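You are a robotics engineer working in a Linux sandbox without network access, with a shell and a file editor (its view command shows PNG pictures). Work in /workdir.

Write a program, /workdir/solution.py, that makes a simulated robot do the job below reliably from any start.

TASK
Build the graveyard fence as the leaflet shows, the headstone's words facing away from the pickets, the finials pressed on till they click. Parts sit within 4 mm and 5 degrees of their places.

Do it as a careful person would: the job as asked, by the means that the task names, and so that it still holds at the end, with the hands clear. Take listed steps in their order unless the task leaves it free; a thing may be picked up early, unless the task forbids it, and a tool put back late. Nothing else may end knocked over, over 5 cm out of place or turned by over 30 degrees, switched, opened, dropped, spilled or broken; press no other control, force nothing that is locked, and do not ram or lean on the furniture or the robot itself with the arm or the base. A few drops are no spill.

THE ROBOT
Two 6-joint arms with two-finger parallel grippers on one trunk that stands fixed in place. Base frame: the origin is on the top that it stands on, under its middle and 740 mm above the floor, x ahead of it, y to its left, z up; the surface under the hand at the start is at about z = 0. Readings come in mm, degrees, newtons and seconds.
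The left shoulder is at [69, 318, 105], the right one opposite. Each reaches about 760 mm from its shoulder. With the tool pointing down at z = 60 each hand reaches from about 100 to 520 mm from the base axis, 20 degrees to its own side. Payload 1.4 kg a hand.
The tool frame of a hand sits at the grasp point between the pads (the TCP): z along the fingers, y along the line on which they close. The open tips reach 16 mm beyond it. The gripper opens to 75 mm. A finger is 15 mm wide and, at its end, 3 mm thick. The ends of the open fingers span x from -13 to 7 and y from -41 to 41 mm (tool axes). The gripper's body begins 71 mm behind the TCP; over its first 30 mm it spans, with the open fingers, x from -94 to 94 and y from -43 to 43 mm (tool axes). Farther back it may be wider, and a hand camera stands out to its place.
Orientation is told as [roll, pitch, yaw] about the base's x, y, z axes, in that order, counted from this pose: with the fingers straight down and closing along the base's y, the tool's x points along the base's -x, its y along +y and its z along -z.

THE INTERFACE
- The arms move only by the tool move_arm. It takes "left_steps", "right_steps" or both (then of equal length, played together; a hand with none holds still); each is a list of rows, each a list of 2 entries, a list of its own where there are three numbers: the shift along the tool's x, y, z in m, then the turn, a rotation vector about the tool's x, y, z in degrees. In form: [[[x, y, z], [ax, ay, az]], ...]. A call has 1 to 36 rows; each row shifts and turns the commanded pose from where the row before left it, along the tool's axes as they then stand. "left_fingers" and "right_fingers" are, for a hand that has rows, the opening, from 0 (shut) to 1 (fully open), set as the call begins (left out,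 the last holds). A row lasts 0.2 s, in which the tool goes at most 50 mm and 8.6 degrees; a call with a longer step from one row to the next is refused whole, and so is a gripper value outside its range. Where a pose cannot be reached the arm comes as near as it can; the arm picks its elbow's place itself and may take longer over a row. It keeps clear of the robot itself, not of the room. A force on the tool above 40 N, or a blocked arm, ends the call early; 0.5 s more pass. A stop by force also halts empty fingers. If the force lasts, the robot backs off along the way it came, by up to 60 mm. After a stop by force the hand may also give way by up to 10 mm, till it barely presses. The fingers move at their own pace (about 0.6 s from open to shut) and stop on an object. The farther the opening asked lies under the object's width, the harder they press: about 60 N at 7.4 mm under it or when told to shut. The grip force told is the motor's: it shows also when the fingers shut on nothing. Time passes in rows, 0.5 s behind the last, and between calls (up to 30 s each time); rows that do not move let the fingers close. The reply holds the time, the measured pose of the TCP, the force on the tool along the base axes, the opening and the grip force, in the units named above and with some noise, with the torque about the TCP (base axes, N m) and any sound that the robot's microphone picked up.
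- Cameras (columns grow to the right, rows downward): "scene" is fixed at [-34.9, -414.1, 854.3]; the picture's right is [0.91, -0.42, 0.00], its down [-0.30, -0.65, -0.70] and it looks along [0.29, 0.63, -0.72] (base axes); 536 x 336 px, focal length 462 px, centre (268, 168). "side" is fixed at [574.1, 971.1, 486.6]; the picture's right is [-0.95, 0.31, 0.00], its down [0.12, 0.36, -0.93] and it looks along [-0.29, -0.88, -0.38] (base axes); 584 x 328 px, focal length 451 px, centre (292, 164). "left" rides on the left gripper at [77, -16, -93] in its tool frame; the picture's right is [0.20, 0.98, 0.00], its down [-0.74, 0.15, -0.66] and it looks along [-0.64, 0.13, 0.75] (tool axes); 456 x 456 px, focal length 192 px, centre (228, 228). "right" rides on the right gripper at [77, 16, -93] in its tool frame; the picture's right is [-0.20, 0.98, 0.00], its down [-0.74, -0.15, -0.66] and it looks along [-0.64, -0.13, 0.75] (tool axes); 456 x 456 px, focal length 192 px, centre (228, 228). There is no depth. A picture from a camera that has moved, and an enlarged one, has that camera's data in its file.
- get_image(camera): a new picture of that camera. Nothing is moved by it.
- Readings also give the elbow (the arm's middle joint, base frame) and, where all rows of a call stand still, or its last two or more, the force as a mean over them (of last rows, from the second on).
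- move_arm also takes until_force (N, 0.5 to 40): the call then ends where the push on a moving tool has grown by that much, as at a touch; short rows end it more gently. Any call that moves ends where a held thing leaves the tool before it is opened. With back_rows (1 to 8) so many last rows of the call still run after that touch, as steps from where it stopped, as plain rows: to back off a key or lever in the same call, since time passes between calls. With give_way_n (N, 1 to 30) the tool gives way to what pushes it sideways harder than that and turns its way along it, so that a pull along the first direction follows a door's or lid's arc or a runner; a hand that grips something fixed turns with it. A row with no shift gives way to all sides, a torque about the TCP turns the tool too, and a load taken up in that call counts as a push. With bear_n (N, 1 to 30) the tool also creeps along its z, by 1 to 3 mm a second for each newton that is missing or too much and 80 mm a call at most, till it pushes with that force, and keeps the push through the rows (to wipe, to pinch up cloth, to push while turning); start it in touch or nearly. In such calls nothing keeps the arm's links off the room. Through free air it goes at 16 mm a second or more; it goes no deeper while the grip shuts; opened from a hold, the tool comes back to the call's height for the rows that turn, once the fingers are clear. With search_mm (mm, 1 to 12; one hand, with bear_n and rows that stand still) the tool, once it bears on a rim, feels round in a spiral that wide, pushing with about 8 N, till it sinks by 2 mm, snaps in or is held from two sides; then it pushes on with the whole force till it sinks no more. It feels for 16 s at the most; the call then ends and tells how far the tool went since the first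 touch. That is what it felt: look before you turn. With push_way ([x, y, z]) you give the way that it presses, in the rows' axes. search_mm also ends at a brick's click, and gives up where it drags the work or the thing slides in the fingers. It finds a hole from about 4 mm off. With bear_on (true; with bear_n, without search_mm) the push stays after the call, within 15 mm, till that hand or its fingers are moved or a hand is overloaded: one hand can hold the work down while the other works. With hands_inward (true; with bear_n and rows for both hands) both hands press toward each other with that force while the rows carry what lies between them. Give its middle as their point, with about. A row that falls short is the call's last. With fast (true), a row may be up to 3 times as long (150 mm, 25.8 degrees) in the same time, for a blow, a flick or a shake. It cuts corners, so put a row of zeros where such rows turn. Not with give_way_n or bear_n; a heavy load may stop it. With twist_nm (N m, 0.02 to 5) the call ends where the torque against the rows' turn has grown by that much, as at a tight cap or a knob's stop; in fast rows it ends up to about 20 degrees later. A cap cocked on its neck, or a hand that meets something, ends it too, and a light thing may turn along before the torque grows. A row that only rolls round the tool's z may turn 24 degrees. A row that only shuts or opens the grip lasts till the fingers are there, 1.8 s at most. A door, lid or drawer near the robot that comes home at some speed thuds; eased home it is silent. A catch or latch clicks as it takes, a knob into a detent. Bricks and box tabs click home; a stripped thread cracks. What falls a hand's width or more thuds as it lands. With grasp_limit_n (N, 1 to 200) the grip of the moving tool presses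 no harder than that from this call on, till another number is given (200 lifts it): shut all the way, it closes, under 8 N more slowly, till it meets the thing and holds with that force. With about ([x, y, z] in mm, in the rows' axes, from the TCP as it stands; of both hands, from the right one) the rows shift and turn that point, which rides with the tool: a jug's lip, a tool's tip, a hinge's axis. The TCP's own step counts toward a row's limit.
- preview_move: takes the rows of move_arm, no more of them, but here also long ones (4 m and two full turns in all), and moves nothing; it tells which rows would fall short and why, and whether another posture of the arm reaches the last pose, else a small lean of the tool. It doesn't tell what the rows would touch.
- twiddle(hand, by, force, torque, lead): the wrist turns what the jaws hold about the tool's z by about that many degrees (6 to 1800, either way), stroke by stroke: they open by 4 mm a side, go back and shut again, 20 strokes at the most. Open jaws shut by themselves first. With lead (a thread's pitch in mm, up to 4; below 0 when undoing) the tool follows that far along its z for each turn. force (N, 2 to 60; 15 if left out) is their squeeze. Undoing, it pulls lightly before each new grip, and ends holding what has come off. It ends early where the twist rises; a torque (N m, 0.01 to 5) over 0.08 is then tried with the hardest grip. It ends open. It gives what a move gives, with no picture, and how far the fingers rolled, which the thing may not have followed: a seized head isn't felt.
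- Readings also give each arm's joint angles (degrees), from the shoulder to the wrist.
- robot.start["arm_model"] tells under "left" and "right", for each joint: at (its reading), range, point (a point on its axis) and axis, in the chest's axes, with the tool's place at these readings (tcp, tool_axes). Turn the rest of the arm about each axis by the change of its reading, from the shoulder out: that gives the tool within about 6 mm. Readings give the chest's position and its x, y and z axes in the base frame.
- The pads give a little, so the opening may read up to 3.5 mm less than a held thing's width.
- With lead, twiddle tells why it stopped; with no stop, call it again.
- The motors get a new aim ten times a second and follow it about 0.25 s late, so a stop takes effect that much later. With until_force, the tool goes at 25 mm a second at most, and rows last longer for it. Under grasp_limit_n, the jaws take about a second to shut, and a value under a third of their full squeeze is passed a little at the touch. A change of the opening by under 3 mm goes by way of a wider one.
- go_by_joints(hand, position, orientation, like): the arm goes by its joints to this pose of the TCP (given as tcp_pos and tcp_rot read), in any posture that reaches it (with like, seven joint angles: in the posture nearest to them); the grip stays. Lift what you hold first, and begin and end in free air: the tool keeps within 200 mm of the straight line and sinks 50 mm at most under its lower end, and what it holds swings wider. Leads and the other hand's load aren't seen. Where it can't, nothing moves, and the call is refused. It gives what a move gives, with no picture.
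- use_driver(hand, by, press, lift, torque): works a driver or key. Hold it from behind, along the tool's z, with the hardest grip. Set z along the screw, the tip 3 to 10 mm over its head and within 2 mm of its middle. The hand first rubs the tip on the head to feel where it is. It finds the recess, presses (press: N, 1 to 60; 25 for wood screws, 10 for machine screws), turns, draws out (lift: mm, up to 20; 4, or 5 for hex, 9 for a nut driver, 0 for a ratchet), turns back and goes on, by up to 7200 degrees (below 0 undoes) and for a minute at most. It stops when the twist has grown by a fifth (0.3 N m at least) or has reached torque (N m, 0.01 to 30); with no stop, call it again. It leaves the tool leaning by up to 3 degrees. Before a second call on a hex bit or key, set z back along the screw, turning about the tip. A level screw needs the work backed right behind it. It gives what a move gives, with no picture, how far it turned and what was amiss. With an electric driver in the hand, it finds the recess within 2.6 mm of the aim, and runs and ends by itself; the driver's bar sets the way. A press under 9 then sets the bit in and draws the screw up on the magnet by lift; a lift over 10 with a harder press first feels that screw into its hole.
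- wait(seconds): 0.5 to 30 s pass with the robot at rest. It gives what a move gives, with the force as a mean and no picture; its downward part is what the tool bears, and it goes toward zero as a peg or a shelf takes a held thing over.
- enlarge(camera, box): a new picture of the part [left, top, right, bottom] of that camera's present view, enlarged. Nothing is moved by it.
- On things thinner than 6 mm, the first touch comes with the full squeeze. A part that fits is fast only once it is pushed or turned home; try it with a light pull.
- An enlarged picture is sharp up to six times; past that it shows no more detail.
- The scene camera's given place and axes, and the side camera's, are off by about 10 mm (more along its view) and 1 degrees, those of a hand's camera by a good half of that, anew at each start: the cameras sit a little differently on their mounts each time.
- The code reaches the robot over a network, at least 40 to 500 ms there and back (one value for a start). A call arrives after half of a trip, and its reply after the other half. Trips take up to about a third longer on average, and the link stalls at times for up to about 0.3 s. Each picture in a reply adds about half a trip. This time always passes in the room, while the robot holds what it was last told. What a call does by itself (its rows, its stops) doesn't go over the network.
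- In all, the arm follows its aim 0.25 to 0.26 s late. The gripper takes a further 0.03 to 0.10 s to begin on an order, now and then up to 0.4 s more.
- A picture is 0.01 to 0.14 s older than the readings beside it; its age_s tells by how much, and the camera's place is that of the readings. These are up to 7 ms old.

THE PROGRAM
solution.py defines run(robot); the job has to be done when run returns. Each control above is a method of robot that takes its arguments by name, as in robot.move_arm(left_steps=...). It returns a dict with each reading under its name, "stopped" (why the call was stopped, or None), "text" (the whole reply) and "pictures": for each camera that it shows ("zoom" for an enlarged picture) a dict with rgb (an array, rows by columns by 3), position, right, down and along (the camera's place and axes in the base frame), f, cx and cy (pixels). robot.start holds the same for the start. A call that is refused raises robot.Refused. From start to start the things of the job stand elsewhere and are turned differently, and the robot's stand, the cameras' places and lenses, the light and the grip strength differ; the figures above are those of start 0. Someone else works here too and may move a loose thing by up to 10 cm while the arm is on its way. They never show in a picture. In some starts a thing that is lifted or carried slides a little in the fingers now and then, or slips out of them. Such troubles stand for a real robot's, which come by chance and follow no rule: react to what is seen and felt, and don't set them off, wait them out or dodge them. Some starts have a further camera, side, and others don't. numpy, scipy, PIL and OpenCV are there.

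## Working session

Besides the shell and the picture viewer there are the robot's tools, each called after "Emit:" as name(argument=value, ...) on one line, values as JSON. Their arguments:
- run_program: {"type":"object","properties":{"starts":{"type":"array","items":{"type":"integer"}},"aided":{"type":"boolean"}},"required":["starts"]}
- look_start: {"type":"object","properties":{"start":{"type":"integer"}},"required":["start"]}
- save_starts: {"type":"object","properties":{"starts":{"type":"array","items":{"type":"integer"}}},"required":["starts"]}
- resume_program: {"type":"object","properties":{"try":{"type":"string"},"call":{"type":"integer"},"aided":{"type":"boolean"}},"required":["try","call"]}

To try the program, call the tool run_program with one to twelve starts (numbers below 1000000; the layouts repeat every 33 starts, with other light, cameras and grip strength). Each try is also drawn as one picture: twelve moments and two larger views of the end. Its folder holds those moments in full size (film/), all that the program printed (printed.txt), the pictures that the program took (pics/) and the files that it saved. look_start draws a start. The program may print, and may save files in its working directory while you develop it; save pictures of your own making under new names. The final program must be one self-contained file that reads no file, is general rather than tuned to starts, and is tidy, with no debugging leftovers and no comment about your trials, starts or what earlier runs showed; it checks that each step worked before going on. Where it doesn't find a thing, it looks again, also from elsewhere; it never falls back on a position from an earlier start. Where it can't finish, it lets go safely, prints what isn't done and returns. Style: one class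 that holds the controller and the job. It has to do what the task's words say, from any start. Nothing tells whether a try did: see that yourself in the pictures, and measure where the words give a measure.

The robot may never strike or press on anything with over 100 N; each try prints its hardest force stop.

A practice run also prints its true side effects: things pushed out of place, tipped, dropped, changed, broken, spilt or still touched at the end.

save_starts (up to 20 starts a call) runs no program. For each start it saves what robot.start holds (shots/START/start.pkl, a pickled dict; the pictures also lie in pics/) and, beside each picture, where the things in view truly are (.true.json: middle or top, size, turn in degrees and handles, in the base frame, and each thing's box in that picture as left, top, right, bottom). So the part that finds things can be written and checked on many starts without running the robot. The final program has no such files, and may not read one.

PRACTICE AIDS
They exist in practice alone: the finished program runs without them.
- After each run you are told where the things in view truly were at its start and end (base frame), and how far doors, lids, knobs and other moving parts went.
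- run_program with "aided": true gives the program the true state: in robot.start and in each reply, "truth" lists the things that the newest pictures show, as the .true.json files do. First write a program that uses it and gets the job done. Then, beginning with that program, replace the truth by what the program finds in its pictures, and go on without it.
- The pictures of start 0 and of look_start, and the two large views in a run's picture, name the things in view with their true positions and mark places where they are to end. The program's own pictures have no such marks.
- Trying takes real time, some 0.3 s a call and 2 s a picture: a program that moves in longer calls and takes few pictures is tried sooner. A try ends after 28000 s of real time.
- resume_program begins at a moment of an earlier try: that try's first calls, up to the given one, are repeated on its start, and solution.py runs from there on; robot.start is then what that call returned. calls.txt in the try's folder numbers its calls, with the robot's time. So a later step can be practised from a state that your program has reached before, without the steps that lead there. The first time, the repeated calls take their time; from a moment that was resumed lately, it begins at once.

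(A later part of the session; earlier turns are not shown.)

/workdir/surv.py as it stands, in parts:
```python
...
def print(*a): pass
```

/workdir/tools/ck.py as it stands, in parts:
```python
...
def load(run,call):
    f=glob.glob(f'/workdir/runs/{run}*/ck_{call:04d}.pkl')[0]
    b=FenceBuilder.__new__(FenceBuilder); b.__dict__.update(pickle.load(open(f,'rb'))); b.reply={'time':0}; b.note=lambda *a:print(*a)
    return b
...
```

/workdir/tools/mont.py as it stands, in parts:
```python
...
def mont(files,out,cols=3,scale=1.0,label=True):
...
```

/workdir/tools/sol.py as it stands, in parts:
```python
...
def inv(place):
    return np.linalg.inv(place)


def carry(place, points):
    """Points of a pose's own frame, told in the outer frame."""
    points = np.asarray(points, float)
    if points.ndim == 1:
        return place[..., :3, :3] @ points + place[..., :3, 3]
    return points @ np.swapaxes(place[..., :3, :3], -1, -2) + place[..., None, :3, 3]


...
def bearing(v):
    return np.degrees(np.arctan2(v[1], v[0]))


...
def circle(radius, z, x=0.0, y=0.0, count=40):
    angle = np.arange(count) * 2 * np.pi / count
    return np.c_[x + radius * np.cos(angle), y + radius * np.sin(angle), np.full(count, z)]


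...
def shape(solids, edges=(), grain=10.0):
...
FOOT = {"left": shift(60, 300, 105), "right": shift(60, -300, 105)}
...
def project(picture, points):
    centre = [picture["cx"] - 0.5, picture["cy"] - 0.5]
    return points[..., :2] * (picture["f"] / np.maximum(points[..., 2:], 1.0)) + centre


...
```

```bash
cd /workdir && cat src/z_debug.py build.sh tools/resume.sh tools/lg.sh tools/mont.py; ls runs/048_start691/pics | grep png | tail -45 | tr '\n' ' '
```

```text
import pickle, time, builtins, os
np.set_printoptions(precision=1, suppress=True, linewidth=220)
_LOG = open("dbg.txt", "w"); _T0 = time.time(); _N = [0, 0]
def _note(self, *a):
    builtins.print(f"[{_N[1]} {self.reply['time']:.0f}s {time.time()-_T0:.0f}r]", *a, file=_LOG, flush=True)
def _draw(self, p, scale=2):
    im = cv2.resize(p["rgb"], None, fx=scale, fy=scale, interpolation=cv2.INTER_CUBIC)
    B = self.bodies(); names = [n for n in B if len(SHAPES[B[n][0]]["edges"])]
    for n, rows in self.outlines(p, names).items():
        for u in trace(p, inv(self.eye(p["camera"])) @ B[n][1], rows)[0]:
            x, y = np.floor((u + .5) * scale - .5).astype(int); im[y:y+2, x:x+2] = (0, 255, 0)
    return im
def _show(self, pictures, marks):
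    os.makedirs("ov", exist_ok=True); ids = []
    for p in pictures:
        _N[0] += 1; ids.append(_N[0])
        cv2.imwrite(f"ov/{_N[0]:03d}.jpg", _draw(self, p)[..., ::-1], [1, 88])
    self.note("  look", ids, [p["camera"] for p in pictures], " ".join(f"{n if isinstance(n,str) else n[1]}:{s:.2f}/{c}".replace(" ", "") for n, (s, c) in marks.items()))
FenceBuilder.note = _note; FenceBuilder.show = _show; FenceBuilder.draw = _draw; FenceBuilder.rated = []
def _heard(self, reply):
    known = ("time", "left", "right", "chest", "text", "pictures", "truth")
    extra = {k: v for k, v in reply.items() if not k.startswith(known) and v}
    if extra: self.note("  !!", extra)
FenceBuilder.heard = _heard
class _Counter:
    def __init__(s, r): s._r = r
    def __getattr__(s, n):
        f = getattr(s._r, n)
        if n in ("start", "Refused"): return f
        def g(**k):
            _N[1] += 1
            return f(**k)
        return g
_init = FenceBuilder.__init__
def _init2(self, robot): _init(self, robot); self.robot = _Counter(robot)
FenceBuilder.__init__ = _init2
def _checkpoint(self, name):
    pickle.dump({k: v if k != "lens" else {c: {a: b for a, b in p.items() if a in ("f", "cx", "cy", "size", "camera")} for c, p in v.items()} for k, v in self.__dict__.items() if k not in ("robot", "reply")}, open(f"ck_{_N[1]:04d}.pkl", "wb"))
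FenceBuilder.checkpoint = _checkpoint
#!/bin/bash
cd /workdir
if [ "$1" = final ]; then cat src/[a-y]_*.py | grep -v '  #D$' > solution.py; else cat src/[a-z]_*.py $1 > solution.py; fi
cat src/[a-z]_*.py > tools/sol.py
#!/bin/bash
# resume.sh run call [python statement]
f=$(ls /workdir/runs/$1*/ck_$(printf %04d $2).pkl)
cat > /tmp/res.py <<EOT
def run(robot):
    b = FenceBuilder.__new__(FenceBuilder); b.__dict__.update(pickle.load(open("$f", "rb")))
    b.robot, b.reply = _Counter(robot), robot.start; _N[1] = $2
    $3
    b.work(); b.park(); b.note("END", b.undone())
EOT
/workdir/build.sh /tmp/res.py
#!/bin/bash
# compact log: lg.sh run [from-pattern]
sed -E 's/ +/ /g; s/\[ /[/g; s/ \]/]/g; s/\. / /g; s/\.\]/]/g; s/^\[([0-9]+) [0-9]+s [0-9]+r\]/\1/' /workdir/runs/$1*/dbg.txt | sed -n "/${2:-.}/,\$p"
import sys
from PIL import Image, ImageDraw
def mont(files,out,cols=3,scale=1.0,label=True):
    ims=[Image.open(f).convert('RGB') if isinstance(f,str) else Image.fromarray(f) for f in files]
    w=int(max(i.width for i in ims)*scale);h=int(max(i.height for i in ims)*scale)
    rows=(len(ims)+cols-1)//cols
    M=Image.new('RGB',(w*cols,h*rows))
    for k,i in enumerate(ims):
        i=i.resize((int(i.width*scale),int(i.height*scale)),Image.LANCZOS)
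        if label and isinstance(files[k],str):
            ImageDraw.Draw(i).text((2,2),files[k][-34:],fill=(255,255,0))
        M.paste(i,((k%cols)*w,(k//cols)*h))
    M.save(out)
if __name__=='__main__':
    mont(sys.argv[4:],sys.argv[1],int(sys.argv[2]),float(sys.argv[3]))
505_zoom.png 508_left.png 509_zoom.png 510_zoom.png 514_left.png 524_left.png 527_left.png 530_left.png 538_left.png 539_zoom.png 540_zoom.png 543_left.png 544_left.png 549_left.png 550_zoom.png 551_zoom.png 556_left.png 557_left.png 561_left.png 562_zoom.png 563_zoom.png 564_zoom.png 565_zoom.png 569_left.png 570_left.png 575_left.png 576_zoom.png 577_zoom.png 582_left.png 583_left.png 587_left.png 588_zoom.png 589_zoom.png 590_zoom.png 591_zoom.png 596_left.png 597_left.png 601_left.png 602_zoom.png 603_zoom.png 608_left.png 609_left.png 613_left.png 614_zoom.png 615_zoom.png 
```

```bash
cd /workdir && P=runs/048_start691/pics; tools/py tools/mont.py v/m691.png 3 1 $P/543_left.png $P/544_left.png $P/549_left.png $P/550_zoom.png $P/551_zoom.png $P/562_zoom.png $P/613_left.png $P/614_zoom.png $P/615_zoom.png; sed -n 275,441p src/b_state.py
```

```text
        else:
            picture = self.robot.get_image(camera=camera)["pictures"][camera]
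        if camera in HAND:
            tool = camera_pose(picture) @ inv(self.told_mount[camera])
            self.joints[camera] = solve_joints(camera, inv(FOOT[camera]) @ tool)
        return dict(develop(picture, camera), eye=self.eye(camera))

    def in_sight(self, picture, points, bodies, owners=None, eye=None):
        """Which points show in a picture. A body hides its own points without a margin."""
        camera = picture["camera"]
        eye = self.eye(camera) if eye is None else eye
        seen = in_frame(picture, carry(inv(eye), points))
        for number, (name, (kind, place)) in enumerate(bodies.items()):
            if name != (camera, "camera") and seen.any():
                grow = 0.8 if name in self.things or name[0] == camera else 3.0
                if owners is not None:
                    grow = np.where(owners[seen] == number, -0.3, grow)
                seen[seen] = ~hidden(points[seen], eye[:3, 3], kind, place, grow)
        return seen

    def outlines(self, picture, names):
        """The edge samples of these bodies that should show in a picture, a few pixels apart."""
        bodies, eye, edges = self.bodies(), self.eye(picture["camera"]), {}
        for name in names:
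            kind, place = bodies[name]
            rows = facing(kind, carry(inv(place), eye[:3, 3]))
            cells = project(picture, carry(inv(eye) @ place, rows[:, POINT])) // 2.5
            edges[name] = rows[np.unique(cells @ [1, 4099], return_index=True)[1]]
        numbers = [list(bodies).index(name) for name in names]
        owners = np.repeat(numbers, [len(edges[name]) for name in names])
        points = np.concatenate([carry(bodies[n][1], edges[n][:, POINT]) for n in names])
        seen = self.in_sight(picture, points, bodies, owners)
        black = np.array([kind in BLACK for kind, _ in bodies.values()])[owners]
        beyond = points + 600 * unit(points - eye[:3, 3])
        for number, (kind, place) in enumerate(bodies.values()):
            backdrop = kind if kind in BLACK else kind + " holes"
            asked = seen & black & (owners != number)
            if backdrop in SHAPES and asked.any():  # black on black shows no edge
                seen[asked] = ~hidden(beyond[asked], eye[:3, 3], backdrop, place, 2.0)
        edges = {name: edges[name][seen[owners == k]] for name, k in zip(names, numbers)}
        return {name: rows for name, rows in edges.items() if len(rows) >= 10}

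    def fit(self, pictures, names, seed=None):
        """Corrects the state by the outlines of these bodies. Tells for each what share of its
        samples lies on an edge, and how many there are. seed maps a body to a first guess of
        where the pictures show it."""
        prior, size = dict(self.state), len(self.doubt)
        step, first_eyes = np.zeros(size), [self.eye(picture["camera"]) for picture in pictures]
        for round_, limit in enumerate(((0, 0) if seed else ()) + (9, 6, 4, 3, 2.5)):
            if round_ in (0, 2, 4):
                shown = [self.outlines(picture, names) for picture in pictures]
                sways = {n: self.sway(n) for n in set(names) | {p["camera"] for p in pictures}}
            bodies, tally = self.bodies(), {}
            weight, pull = np.zeros((size, size)), np.zeros(size)
            for picture, edges, first_eye in zip(pictures, shown, first_eyes):
                eye = self.eye(picture["camera"])
                for name, rows in edges.items():
                    if not limit and name not in seed:
                        continue
                    view = inv(eye) @ bodies[name][1]
                    pixels, normals = trace(picture, view, rows)
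                    local = carry(view, rows[:, POINT])
                    scale = picture["f"] / local[:, 2:]
                    slope = np.c_[normals, -(normals * local[:, :2]).sum(1) / local[:, 2]]
                    slope = scale * slope @ eye[:3, :3].T
                    slope = np.c_[slope, np.cross(carry(eye, local), slope)]
                    link = sways[name] - sways[picture["camera"]]
                    grain = max(1.0, 0.4 * float(np.median(scale)))
                    if limit:
                        unsure = (slope @ (link @ self.doubt @ link.T) * slope).sum(1).mean()
                        reach = np.clip(3 * np.sqrt(abs(unsure)), 2.5 * grain, limit * grain)
                        off, power = nearest_edges(picture, pixels, normals, rows[:, TONE], reach)
                        trust = np.minimum(power / 0.08, 1) / (1 + (3 * off / reach) ** 2)
                        hits = (power > 0) & (np.abs(off) < grain)
                        tally[name] = tally.get(name, 0) + np.array([hits.sum(), len(rows)])
                    else:
                        guess = trace(picture, inv(first_eye) @ seed[name], rows)[0]
                        off, trust = ((guess - pixels) * normals).sum(1), np.ones(len(rows))
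                    trust = trust / (0.8 * grain) ** 2 / max(1, len(rows) / 150)
                    weight += link.T @ (slope.T * trust @ slope) @ link
                    pull += link.T @ (slope.T @ (trust * off))
            doubt = np.linalg.solve(np.eye(size) + self.doubt @ weight, self.doubt)
            step = doubt @ (pull + weight @ step)
            for name, at in self.index.items():
                value = prior[name]
                self.state[name] = value + step[at] if value.ndim == 1 else value @ twist(step[at])
        self.doubt = (doubt + doubt.T) / 2
        return {name: (hits / count, count) for name, (hits, count) in tally.items()}

    def landmarks(self):
        """The things by which a camera finds its place, the base first."""
        return sorted(name for name, kind in self.things.items() if kind != "leaflet")

    def absorb(self, pictures, names=None, seed=None, least=LOST, doubtful=()):
        """Fits these things (or all), leaving out those that are not where they were thought.
        With less than the least share of the fixtures' outlines found, nothing is taken in."""
        names = self.landmarks() if names is None else names
        state, doubt = dict(self.state), self.doubt.copy()
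        marks = self.fit(pictures, names, seed)
        share, count = firmness(marks)
        guides = set(self.things) - {"base", self.held, *doubtful}
        good = [name for name in marks if (share > least or count < 100)
                and marks[name][0] > (EXACT if name in guides else PRESENT)]
        if len(good) < len(marks):
            self.state, self.doubt = state, doubt
            if good:
                marks.update(self.fit(pictures, good, seed))
        for picture in pictures:
            picture["eye"] = self.eye(picture["camera"])
        self.show(pictures, marks)  #D
        return marks

    def align(self, pictures, names, pivot, steps, blur=2.0):
        """A seed for fit: of the given steps about a pivot, the one that lays these bodies
        together best on the pictures' edges."""
        moves, bodies = pivot @ twist(steps) @ inv(pivot), self.bodies()
        scores = -0.03 * np.linalg.norm(steps / (np.abs(steps).max(0) + 1e-9), axis=1)
        for picture in pictures:
            back = inv(self.eye(picture["camera"]))
            rows = [np.c_[carry(bodies[name][1], edges[:, POINT]),
                          trace(picture, back @ bodies[name][1], edges)[1], edges[:, TONE]]
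                    for name, edges in self.outlines(picture, names).items()]
            if rows:
                rows = self.random.permutation(np.concatenate(rows))[:200]
                scores += min(1, len(rows) / 60) * np.concatenate([
                    agreement(picture, carry(batch, rows[:, :3]), rows[:, 3:5], rows[:, 5], blur)
                    for batch in np.array_split(back @ moves, len(moves) // 2000 + 1)])
        return {name: moves[scores.argmax()] @ bodies[name][1] for name in names}

    def calibrate_mount(self, picture):
        """Finds how a hand's camera sits, from the outline of the open fingers."""
        side = picture["camera"]
        fingers = [(side, "finger+"), (side, "finger-")]
        steps = lattice(span(11, 1), span(11, 1), span(26, 2), [0], [0], [0])
        self.absorb([picture], fingers, self.align([picture], fingers, self.eye(side), steps))

    def sighting(self, picture, names, aside):
        """A seed for fit from a search over the camera's pose, as wide as that is in doubt."""
        link = (self.sway(picture["camera"]) - self.sway(names[0]))[3:]
        unsure = np.degrees(np.sqrt(np.trace(link @ self.doubt @ link.T)))
        if unsure < 0.9:
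            return None
        step, across = np.degrees(2.7 / picture["f"]), span(aside, max(20, aside / 2))
        pan, roll = span(min(2.5 * unsure, 15 * step), step), span(min(1.5 * unsure, 7.5), 2.5)
        steps = lattice(across, across, span(min(4 * unsure, 24), 12), pan, pan, roll)
        return self.align([picture], names, self.eye(picture["camera"]), steps)

    def orient(self, picture, doubtful=(), least=LOST):
        """Takes in a picture whose camera may be far from where it is thought to be. Where the
        fixtures don't fit, the camera is doubted more and sought more widely."""
        names = [name for name in self.landmarks() if name != self.held and name not in doubtful]
        if not names:
            return {}
        state, doubt, outcomes = dict(self.state), self.doubt.copy(), []
        for aside, bonus, enough in ((0, 0.12, FIRM), (20, 0, least), (60, 0, least)):
            marks = self.absorb([picture], names, self.sighting(picture, names, aside), least)
            share, count = firmness(marks)
            outcomes.append((share * min(1, count / 100) + bonus, marks, self.state, self.doubt))
            if share > enough or count < 100:
                break
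            self.state, self.doubt = dict(state), doubt.copy()
            self.mistrust(picture["camera"])
        if len(outcomes) > 1: self.note("WIDE", picture["camera"], [round(float(firmness(o[1])[0]), 2) for o in outcomes], count)  #D
        _, marks, self.state, self.doubt = best_first(outcomes)[0]
        picture["eye"] = self.eye(picture["camera"])
        return marks
python3.13: can't open file '/workdir/tools/tools/mont.py': [Errno 2] No such file or directory
```

View /workdir/v/m691.png

```text
The path /workdir/v/m691.png does not exist. Please provide a valid path.
```

```bash
cd /workdir && P=/workdir/runs/048_start691/pics; tools/py mont.py /workdir/v/m691.png 3 1 $P/543_left.png $P/544_left.png $P/549_left.png $P/550_zoom.png $P/551_zoom.png $P/562_zoom.png $P/613_left.png $P/614_zoom.png $P/615_zoom.png; sed -n 1,110p src/c_find.py
```

```text
    # ------------------------------------------------------------ finding things

    def likeness(self, picture, kind, place, moves, pitch):
        """How much a picture looks like a shape at a pose, for each of these shifts of it."""
        eye = picture["eye"]
        view = inv(eye) @ place
        rows = facing(kind, inv(view)[:3, 3])
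        rows = rows[self.random.permutation(len(rows))[:100]]
        rows = rows[~hidden(carry(place, rows[:, POINT]), eye[:3, 3], kind, place, -0.3)][:70]
        if len(rows) < 10:
            return np.zeros(len(moves))
        blur = float(np.clip(round(0.9 * pitch * picture["f"] / max(view[2, 3], 50)) / 2, 1, 4))
        points = (np.array(carry(view, rows[:, POINT]).T[:, None], np.float32, order="C")
                  + np.array((moves @ eye[:3, :3]).T[:, :, None], np.float32, order="C"))
        return agreement(picture, np.moveaxis(points, 0, -1), trace(picture, view, rows)[1],
                         rows[:, TONE], blur)

    def sweep(self, picture, kind, rests, cells):
        """The poses on the table, near these cells, where a picture looks most like a shape."""
        radius, found = np.linalg.norm(SHAPES[kind]["high"] - SHAPES[kind]["middle"]), []
        pitch = np.clip(radius / 22, 2.5, 10)
        size = np.clip(2 * radius, 50, picture["eye"][2, 3] / 4)
        moves = lattice(*[np.arange(-size / 2, size / 2, pitch)] * 2, [0])
        for x, y in np.unique((cells[:, :2] / size).round(), axis=0) * size:
            for rest, period in rests:
                count = max(1, round(np.radians(period) * radius / (1.8 * pitch)))
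                for heading in np.arange(count) * period / count:
                    place = shift(x, y) @ turn(2, heading) @ rest
                    if kind != "leaflet" or place[0, 0] > 0.8:  # a leaflet faces the robot
                        scores = self.likeness(picture, kind, place, moves, pitch)
                        found.append((scores.max(), shift(*moves[scores.argmax()]) @ place))
        return best_first(found)

    def crowded(self, kind, place, room, ignore=()):
        """Whether a shape at this pose would come nearer than room to something that stands."""
        points = carry(place, np.vstack([SHAPES[kind]["skin"], SHAPES[kind]["middle"]]))[None]
        return any(gap(points, *body)[0] < room for name, body in self.bodies().items()
                   if name not in ignore and name in (*self.things, *SHOULDERS, "mast"))

    def rate(self, picture, name, place):
        """How clearly a picture shows a thing near this pose, and at which pose."""
        state, before = dict(self.state), self.doubt.copy()
        self.put(name, place, self.first_doubt(name, place))
        share, count = self.fit([picture], [name]).get(name, (0, 1))
        mark, rows = 0, self.outlines(picture, [name]).get(name)
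        view, place = inv(self.eye(picture["camera"])) @ self.state[name], self.state[name]
        if rows is not None:
            match = agreement(picture, carry(view, rows[:, POINT]), trace(picture, view, rows)[1],
                              rows[:, TONE], float(np.clip(round(picture["f"] / view[2, 3]), 1, 2)))
            mark = (share + match) / 2 - 1 / np.sqrt(count)
            self.rated.append((name, round(float(mark), 2), round(float(match), 2), round(float(share), 2), int(count), *self.state[name][:2, 3].round().astype(int).tolist()))  #D
        del self.things[name]
        self.state.update(state)
        self.doubt = np.pad(before, (0, len(self.doubt) - len(before)))
        return mark, place

    @staticmethod
    def first_doubt(name, place):
        """The doubt about a thing that has just been spotted at this pose."""
        if name.startswith("leaflet"):
            return 12, 12, 4, 1, 2, 4
        if place[2, 2] < 0.99:
            return FALLEN
        return IN_SOCKET if name.startswith(("tall", "short")) else ON_TABLE

    def admit(self, picture, name, place):
        """Enters a thing near this pose if a close-up bears it out, and tells whether it did."""
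        kind, bar = name.split()[0], CLEAR
        if kind in GRIPS:
            frame = np.r_[SHAPES[kind]["skin"], lattice(*[(-40, 40)] * 2, (0, 50))]
            picture = self.snap(picture["camera"], carry(place, frame))
        guesses = [place]
        if place[2, 2] < 0.5:  # lying down, it may be the other way round
            guesses.append(place @ shift(z=SHAPES[kind]["high"][2]) @ turn(0, 180))
        mark, place = best_first([self.rate(picture, name, guess) for guess in guesses])[0]
        if kind in LOOKALIKE and sum(LOOKALIKE[kind] == k for k in self.things.values()) < 2:
            bar = max(bar, self.rate(picture, LOOKALIKE[kind], place)[0] + 0.08)
        self.note("   close", *self.rated[-2:]); self.rated.clear()  #D
        if mark > bar:
            self.put(name, place, self.first_doubt(name, place))
            self.fit([picture], [name])
            self.note("found", name, picture["camera"], round(mark, 2), self.middle(name), self.state[name][:3, 2] * 100)  #D
        return mark > bar

    def detect(self, picture, names, cells=TABLE):
        """Looks in one picture for missing things that stand as they are laid out. Till an arm is
        calibrated, the robot's own place is too unsure to rule out a find beside it."""
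        cells = cells[in_frame(picture, carry(inv(picture["eye"]), cells), 0)]
        unsure = [] if self.calibrated else [*SHOULDERS, "mast"]
        for kind in dict.fromkeys(name.split()[0] for name in names if name not in self.things):
            wanted = [n for n in names if n.split()[0] == kind and n not in self.things]
            unlike = [name for name in self.things if self.things[name] != kind]
            rests = [] if kind in LOOKALIKE else RESTS[kind][:1]
            guesses = (place for score, place in self.sweep(picture, kind, rests, cells)
                       if score > 0.25 and place[0, 3] > -65
                       and not self.crowded(kind, place, -4, unsure)
                       and self.shows(picture["camera"], carry(place, SHAPES[kind]["skin"])))
            guesses = list(islice(guesses, 12)) + self.sockets(kind)
            rated, refuted = [self.rate(picture, wanted[0], place) for place in guesses], []
            self.note("   rated", kind, sorted([r[1:] for r in self.rated if r[1] > 0.35], key=lambda r: -r[0])[:4]); self.rated.clear()  #D
            for mark, place in best_first(rated):
                if (not wanted or mark < LIKELY or self.crowded(kind, place, -3, unlike + unsure)
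                        or sum(np.linalg.norm(place[:3, 3] - at) < 12 for at in refuted) > 1):
                    continue
                if self.admit(picture, wanted[0], place):
                    wanted.pop(0)
                else:
                    refuted.append(place[:3, 3])

    def find_leaflets(self, picture):
```

View /workdir/v/m691.png

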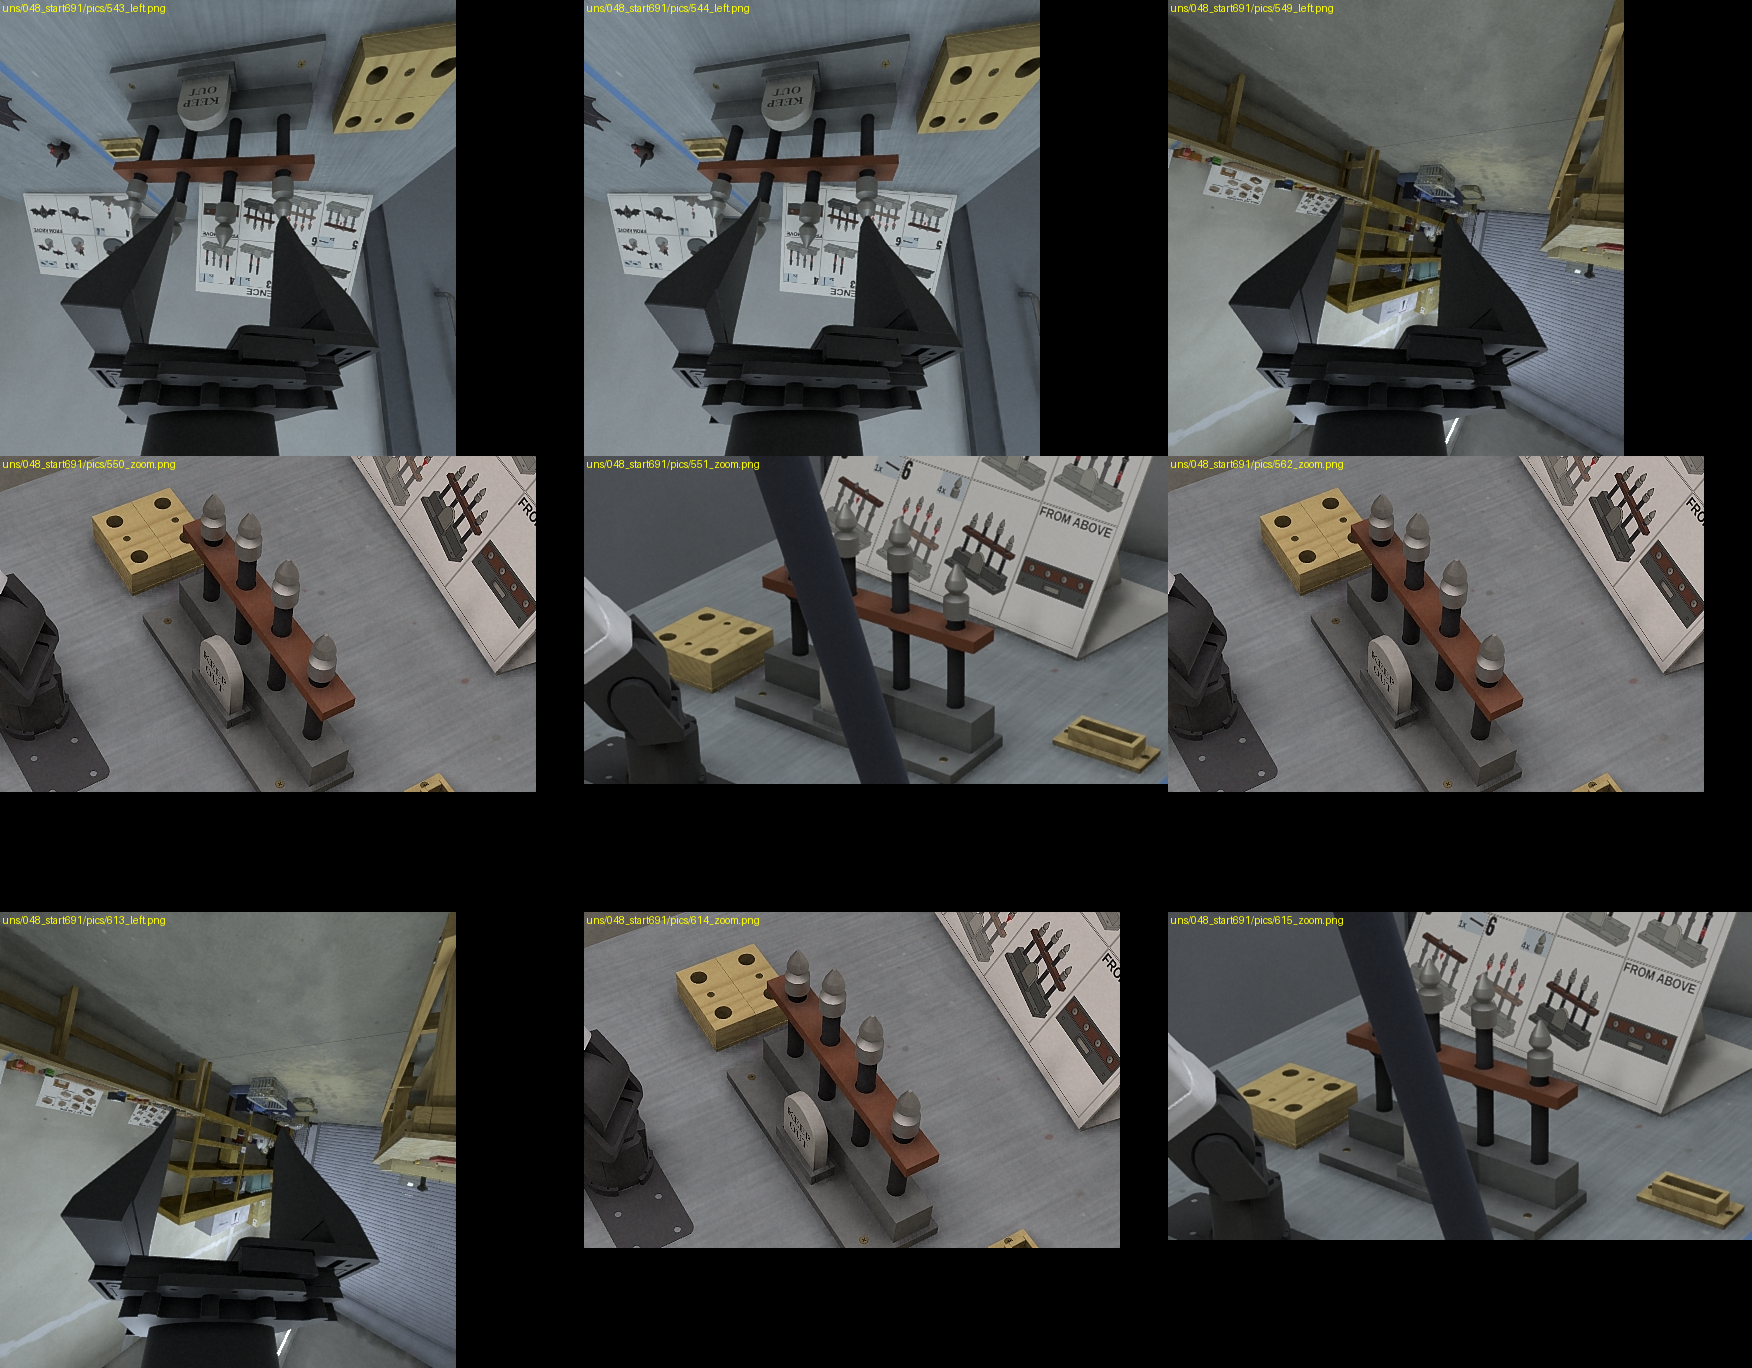

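```bash
cd /workdir && grep -n -B1 -A4 '"mast"' src/a_model.py; cat runs/048_start691/pics/551_zoom.json; echo; cat runs/048_start691/pics/550_zoom.json; echo; ./build.sh; cat src/d_move.py | head -130
```

```text
244-        "guard": shape([dome, lathe([(65, 0), (64, 112), (46, 142), (15, 159)], 16)], grain=200),
245:        "mast": shape([lathe([(50, 0), (50, 45), (36, 100)], 10),
246-                       [circle(22, 60, count=8), circle(22, 560, -170, count=8)],
247-                       box(-195, -135, -28, 28, 530, 680), box(-175, -90, -75, 75, 650, 730)],
248-                      grain=80),
249-    }
--
264-SOCKETS, SOCKET_DEPTH = lattice((-28, 28), (-28, 28)), 28
265:BLACK = ("tall", "short", "finger+", "finger-", "palm", "shoulder", "mast")
266-SHAPES = make_shapes()
267-LIMBS = ("shoulder", "upper arm", "forearm", "wrist")
268-
269-
{"position": [-704.4, -523.6, 692.2], "right": [0.5711, -0.8209, 0.0], "down": [-0.3424, -0.2382, -0.9089], "along": [0.7461, 0.519, -0.4171], "f": 1477.9, "cx": 364.2, "cy": 141.0, "age_s": 0.105}
{"position": [-107.7, -319.7, 895.4], "right": [0.8712, -0.491, 0.0], "down": [-0.3587, -0.6365, -0.6828], "along": [0.3352, 0.5948, -0.7306], "f": 1166.1, "cx": 207.4, "cy": 88.4, "age_s": 0.124}
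    # ------------------------------------------------------------ moving

    def read(self, reply):
        """Takes in the readings after a move, and notes a click of the held part."""
        side, self.reply = self.side, reply
        joints = solve_joints(side, inv(FOOT[side]) @ read_tool(reply, side))
        moved = np.abs(joints - self.joints[side])
        self.fade((side, "play"), np.exp(-moved / 2), PLAY)
        self.fade((side, "wander"), np.exp(-np.linalg.norm(moved) / 30), WANDER)
        self.joints[side], self.width[side] = joints, reply[side + "_width"]
        if any(sound in str(reply.get("heard")) for sound in ("snap", "click")):
            self.clicked.add(self.held)
        self.heard(reply)  #D

    def rows(self, path):
        """The steps that take the commanded pose through these joint angles."""
        steps = tool_steps(self.side, np.vstack([self.command[self.side], path]))
        return {self.side + "_steps": [[(s[:3] / 1000).tolist(), s[3:].tolist()] for s in steps]}

    def play(self, path, opening=None):
        """Commands these joint angles one after another."""
        side = self.side
        path = np.clip(path, LOWEST, HIGHEST)
        path = divide(side, np.vstack([self.command[side], path]), 45, 8)
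        fingers = {} if opening is None else {side + "_fingers": opening / 75}
        for first in range(0, len(path), 36):
            part = path[first:first + 36]
            self.read(self.robot.move_arm(**self.rows(part), **fingers))
            self.command[side] = part[-1]
            if self.reply["stopped"] or "out of reach" in self.reply["text"]:
                self.command[side] = self.joints[side]
                raise RuntimeError(self.reply["stopped"] or "a pose was out of reach")

    def glide(self, waypoints, pace=30, opening=None):
        """Moves through these readings, with the command ahead by what friction takes."""
        side, path = self.side, []
        for start, end in zip([self.joints[side]] + list(waypoints), waypoints):
            lead = FRICTION * np.clip(end - start, -1, 1) + self.trim[side]
            path += [*(divide(side, [start, end], pace, 7) + lead), end + lead]
        self.play(path, opening)

    def shake(self, joints, count=16, start=None):
        """Ends at these readings with a fading shake, so that friction leaves no error. Close to
        the robot's own body the shake is smaller."""
        swing = np.outer(np.linspace(1.5, 0.5, count) * (-1.0) ** (np.arange(count) // 2), SHAKE)
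        behind = np.outer(np.linspace(1, -1, count).clip(0), 0 if start is None else start - joints)
        for size in (1, 0.6, 0):
            path = np.vstack([joints + behind + size * swing, joints]) + self.trim[self.side]
            if self.allowed(path):
                self.play(path)
                return
        raise RuntimeError("a pose is too near the robot's own body")

    def reach(self, tool, slack=0):
        """Readings for a pose; where it is too high, the tool may lean outward by up to slack."""
        outward = turn(2, bearing(tool[:3, 3] - self.state[self.side, "foot"][:3, 3]))
        for angle in np.arange(0, slack + 1, 2):
            axes = (outward @ turn(1, -angle) @ inv(outward) @ tool)[:3, :3]
            joints = self.joints_for(pose(axes, carry(tool, [0, 0, 8])) @ shift(z=-8))
            if joints is not None:
                return joints
        return None

    def must_reach(self, tool):
        joints = self.reach(tool, 26)
        if joints is None:
            raise RuntimeError("a pose is out of reach")
        return joints

    def miss(self, joints, points):
        """How far the farthest of these points of the tool is from where the readings put it."""
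        wanted = carry(self.frames(self.side, joints)[6], points)
        return np.linalg.norm((wanted - carry(self.tool(), points)) * [1, 1, 0.6], axis=-1).max()

    def settle(self, joints, points, within):
        """Shakes the arm into these readings, and learns what it lacks to get there."""
        side = self.side
        for _ in range(3):
            if self.miss(joints, points) < within:
                break
            self.shake(joints)
            lack = np.clip(joints - self.joints[side], -0.8, 0.8)
            self.trim[side] = np.clip(self.trim[side] + 0.5 * lack, -1.5, 1.5)
            self.note("  settle", round(self.miss(joints, points), 1), (lack * 100).round(), (self.trim[side] * 100).round())  #D

    def slide(self, tool, pace=12):
        """Moves the tool straight to a pose near by."""
        here = self.tool()
        step = untwist(inv(here) @ tool)
        shares = np.linspace(0, 1, int(np.linalg.norm(step[:3]) / 30) + 2)[1:]
        self.glide([self.must_reach(here @ twist(step * share)) for share in shares], pace)

    def raised(self, heading, radius=320, tilt=35):
        """Readings that hold the hand high, in this direction from the arm's foot."""
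        above = FOOT[self.side] @ turn(2, heading) @ shift(radius, 0, 165)
        return self.must_reach(above @ lean(0, tilt))

    def choose_parking(self):
        """Readings at which the arm, turned to its own side, is least in the fixed cameras' way."""
        options, cells = [], TABLE[TABLE[:, 0] < 480]
        for rank, (heading, stance) in enumerate(product(PARKING[self.side], STANCES)):
            joints = self.raised(heading, *stance)
            arm = self.arm_bodies(self.side, joints)
            seen = sum(self.in_sight(self.lens[camera], cells, arm).mean() for camera in self.fixed)
            options.append((seen - rank / 500, joints))
        return best_first(options)[0][1]

    def park(self):
        """Lifts the hand and turns the arm out of the cameras' way."""
        parked = self.parking[self.side]
        if effort(parked - self.joints[self.side]) < 8:
            return True
        if not self.things or not self.travel([parked]):
            self.glide([self.raised(HAND[self.side] * self.joints[self.side][0]), parked])
        return True

    # ------------------------------------------------------------ keeping clear

    def floor(self):
        """How high the arm must keep to pass over loose things, also over those yet to be found."""
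        if any(name not in self.things for name in PICKETS):
            return 195
        return HEIGHT[self.side] if "stone" in self.things else 110

    def room(self, joints, opening=None, ignore=(), height=None):
        """For each set of readings, how near the arm and its load come to anything. The table
        counts as TRAVEL_ROOM away at the given height, or else at the arm's travelling height. A
        leaflet that has not been found counts as filling the whole strip in which it may stand."""
        side, own = self.side, self.arm_bodies(self.side, joints, opening)
        moving = [body for name, body in own.items() if name[1] != "shoulder"]
```

Emit:
run_program(starts=[691])

```text
start 691: the program ran to its end; ended at 916 s after 565 calls; force stops 0; side effects: none; picture: runs/049_start691/film.png
truly, at the start (base frame, mm): short picket middle [222.0, 453.0, 74.0], turned -90.0 degrees; tall picket middle [278.0, 453.0, 89.0], turned -90.0 degrees; tall picket middle [278.0, 397.0, 89.0], turned -90.0 degrees; short picket middle [222.0, 397.0, 74.0], turned -90.0 degrees; fence cross rail middle [339.0, 230.0, 6.0], turned -99.0 degrees; small headstone middle [330.0, 15.0, 44.0], turned -90.0 degrees; finial middle [423.0, 118.0, 24.0], turned 83.0 degrees; finial middle [427.0, -15.0, 24.0], turned 37.0 degrees; finial middle [24.0, 169.0, 24.0], turned 52.0 degrees; finial middle [90.0, 155.0, 24.0], turned -101.0 degrees; bat body middle [257.0, -335.0, 42.0], turned -180.0 degrees; bat leaflet middle [614.0, -335.0, 133.0], turned -90.0 degrees; bat head middle [312.0, -123.0, 25.0], turned -150.0 degrees; right bat wing middle [234.0, -176.0, 8.0], turned 180.0 degrees
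truly, at the end (base frame, mm): short picket middle [256.0, 310.0, 80.0], turned -135.0 degrees; tall picket middle [256.0, 250.0, 95.0], turned -135.0 degrees; tall picket middle [256.0, 190.0, 95.0], turned -135.0 degrees; short picket middle [256.0, 130.0, 80.0], turned -163.0 degrees; fence cross rail middle [256.0, 219.0, 116.0], turned 90.0 degrees; small headstone middle [216.0, 220.0, 50.0], turned -90.0 degrees; finial middle [256.0, 250.0, 187.0], turned 54.0 degrees; finial middle [256.0, 130.0, 157.0], turned 36.0 degrees; finial middle [256.0, 310.0, 157.0], turned -144.0 degrees; finial middle [256.0, 190.0, 187.0], turned -91.0 degrees
Setback: tall 1 is not where it was
Setback: stone is not where it was
Setback: tall 1 is not where it was
Setback: tall 1 is not where it was
Not done: tall 1
```

```bash
cd /workdir && tools/lg.sh 049 | grep -n -B4 -A3 MISHAP | cut -c1-330 | head -60; ls runs/049_start691/ | head -50 | tr '\n' ' '
```

```text
464-482 look [250] ['left'] base:0.97/277 block:1.00/74 finial0:0.99/68 finial1:0.97/87 finial2:0.95/62 finial3:0.94/78 holder:1.00/28 rail:1.00/210 short0:0.94/18 short1:0.95/22 stone:0.98/96 tall0:0.97/39 tall1:0.97/40
465-482 travel [-135 28.6 42.2 63.4 90 -0] 5
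466-486 look [251] ['left'] 
467-488 look [252, 253, 254] ['left', 'scene', 'side'] base:0.90/579 block:1.00/259 finial0:0.92/153 finial1:0.96/67 finial2:0.91/149 finial3:0.86/146 holder:0.93/301 rail:0.91/376 short0:1.00/11 stone:0.59/153 tall0:1.00/82 tall1:0.54/71 short1:1.00/38
468:488 MISHAP tall 1 is not where it was 74.7 [-326.7 666.9 285.7]
469-489 OFFSET stone [0.2 0.2 0.3] False
470-489 OFFSET tall 0 [0.7 0.1 0.2] False
471-489 OFFSET short 0 [0.9 -0.2 0.1] False
--
480-494 look [256] ['left'] base:0.83/35 finial0:0.93/81 finial2:0.94/104 finial3:0.86/78 holder:1.00/38 rail:0.99/94 tall0:0.88/16
481-494 travel [-135 28.6 42.2 63.4 90 -0] 1
482-498 look [257] ['left'] 
483-500 look [258, 259, 260] ['left', 'scene', 'side'] base:0.89/604 block:1.00/259 finial0:0.91/151 finial1:0.96/69 finial2:0.95/149 finial3:0.90/146 holder:0.93/301 rail:0.87/406 short0:1.00/11 stone:0.55/146 tall0:1.00/81 short1:1.00/37
484:500 MISHAP stone is not where it was 74.7 [-324.1 668.4 289]
485-501 OFFSET tall 0 [0.8 0.1 0.1] False
486-501 OFFSET short 0 [0.9 -0.2 0.2] False
487-501 OFFSET short 1 [0.6 -0.1 0.2] False
--
549-522 look [271] ['left'] base:0.95/350 block:1.00/25 finial0:0.96/57 finial1:0.96/80 finial2:0.93/61 finial3:0.89/75 holder:0.95/129 rail:1.00/209 short0:1.00/24 short1:0.95/22 stone:0.93/91 tall0:1.00/39 tall1:1.00/44
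550-522 travel [-135 28.6 42.2 63.4 90 -0] 1
551-526 look [272] ['left'] 
552-528 look [273, 274, 275] ['left', 'scene', 'side'] base:0.89/587 block:1.00/260 finial0:0.91/153 finial1:0.96/69 finial2:0.95/149 finial3:0.90/148 holder:0.94/301 rail:0.91/376 short0:1.00/10 stone:0.59/148 tall0:1.00/81 tall1:0.55/71 short1:1.00/37
553:528 MISHAP tall 1 is not where it was 74.7 [-323.3 668.6 291]
554-529 OFFSET stone [0.4 0.2 0.6] False
555-529 OFFSET tall 0 [0.9 0.1 0.1] False
556-529 OFFSET short 0 [1.3 -0.2 0.3] False
--
614-547 look [284] ['left'] base:0.92/135 block:1.00/29 finial0:0.96/89 finial1:0.97/93 finial2:0.92/89 finial3:0.91/93 holder:0.99/163 rail:1.00/215 stone:1.00/38 tall0:0.94/18 tall1:1.00/22
615-547 travel [-135 28.6 42.2 63.4 90 -0] 1
616-551 look [285] ['left'] 
617-553 look [286, 287, 288] ['left', 'scene', 'side'] base:0.90/587 block:1.00/260 finial0:0.91/152 finial1:0.97/68 finial2:0.94/150 finial3:0.90/146 holder:0.94/301 rail:0.92/376 stone:0.60/151 tall0:1.00/81 tall1:0.54/70 short1:1.00/36
618:553 MISHAP tall 1 is not where it was 74.7 [-321.6 665.4 287.7]
619-554 OFFSET stone [0.3 0.9 0.9] False
620-554 OFFSET tall 0 [0.9 0.1 0.1] False
621-554 OFFSET short 0 [1.5 -0.2 0.2] False
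calls.txt ck_0033.pkl ck_0107.pkl ck_0149.pkl ck_0187.pkl ck_0221.pkl ck_0253.pkl ck_0283.pkl ck_0337.pkl ck_0372.pkl ck_0406.pkl ck_0439.pkl ck_0489.pkl ck_0501.pkl ck_0512.pkl ck_0515.pkl ck_0517.pkl ck_0529.pkl ck_0540.pkl ck_0542.pkl ck_0554.pkl dbg.txt film film.png ov pics printed.txt solution.py 
```

View /workdir/runs/049_start691/ov/254.jpg

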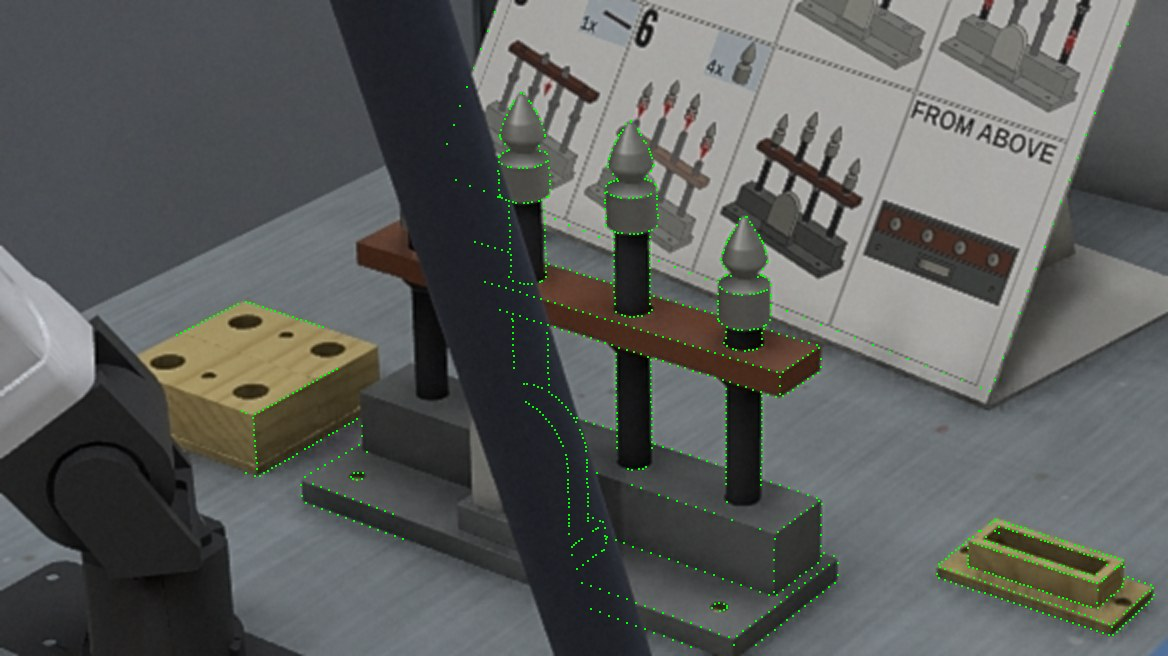

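```bash
cd /workdir && ls runs/049_start691/pics | grep side | head -3; tools/py mont.py /workdir/v/m691b.png 2 1.3 /workdir/runs/049_start691/pics/000_side.png /workdir/runs/049_start691/pics/000_scene.png
```

```text
000_side.json
000_side.png
008_side.json
```

View /workdir/v/m691b.png

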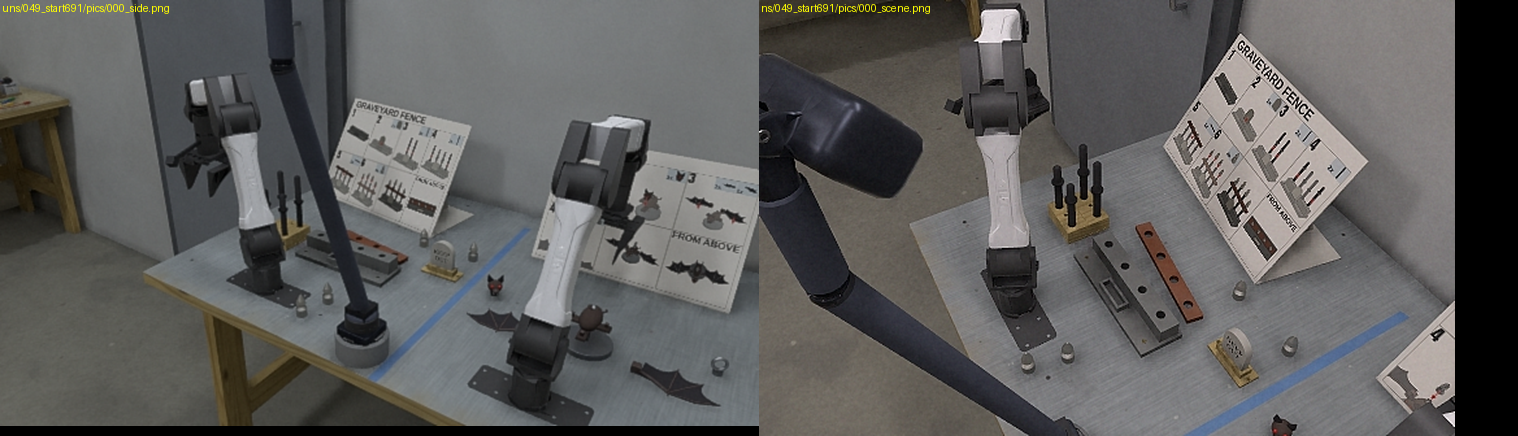

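```bash
cd /workdir && cat > tools/mast.py <<'EOF'
import sys,glob,pickle,json,os
os.chdir('/tmp')
from sol import *
from mont import mont
from PIL import Image
ims=[]
seen=set()
for d in sorted(glob.glob('/workdir/runs/0[2-4]*_start*'))[::-1]:
    cks=sorted(glob.glob(d+'/ck_*.pkl'))
    st=d.split('start')[-1]
    if len(cks)<8 or st in seen or not os.path.exists(d+'/pics/000_scene.png'): continue
    seen.add(st)
    s=pickle.load(open(cks[6],'rb'))
    off=(s['state']['left','foot']-FOOT['left'])[:3,3]
    print(d[-14:], 'foot off',off.round(1),'base',s['state']['base'][:3,3].round(1), round(bearing(s['state']['base'][:,0]),1), 'footyaw', round(bearing(s['state']['left','foot'][:,0]),1))
    for cam in s['fixed']:
        L=s['lens'][cam]; im=np.array(Image.open(d+f'/pics/000_{cam}.png').convert('RGB'))
        eye=s['state'][cam]
        z=np.linspace(60,560,26); pts=np.c_[-170*(z-60)/500,0*z,z]
        a=np.radians(np.arange(0,360,20)); pts=np.r_[pts,np.c_[50*np.cos(a),50*np.sin(a),0*a]]
        n=0
        for o,col in ((np.r_[off[:2],0],(0,255,0)),(np.zeros(3),(255,0,0))):
            loc=carry(inv(eye),pts+o)
            for u in project(L,loc)[loc[:,2]>50]:
                if 0<=u[0]<im.shape[1] and 0<=u[1]<im.shape[0]:
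                    cv2.circle(im,(int(round(u[0])),int(round(u[1]))),1,col,-1); n+=1
        cv2.putText(im,st+cam,(5,15),0,0.5,(255,255,0))
        if n>40: ims.append(im)
    if len(ims)>=12: break
mont(ims[:12],'/workdir/v/mast.png',3)
EOF
tools/py mast.py
```

```text
s/049_start691 foot off [-20.7   4.    0.1] base [253.1 221.3   0.1] 0.4 footyaw 0.2
s/040_start623 foot off [23.2 -2.3 -5.8] base [253.9 223.7   0.1] 0.4 footyaw 0.2
s/035_start500 foot off [26.1 18.  -2.7] base [269.8 238.5  -0. ] 0.0 footyaw -0.3
s/035_start494 foot off [ 8.8 -7.7 -1.4] base [253.4 115.3   0. ] -0.2 footyaw -0.6
s/035_start493 foot off [-19.4  -2.9   0.9] base [253.8 210.9   0. ] -0.7 footyaw -0.4
s/035_start492 foot off [ -2.9 -14.4  -3.3] base [242.7 157.8   0. ] 0.4 footyaw 0.5
s/035_start491 foot off [33.4 -3.7 -5.6] base [264.6 221.8   0. ] 0.2 footyaw -0.1
```

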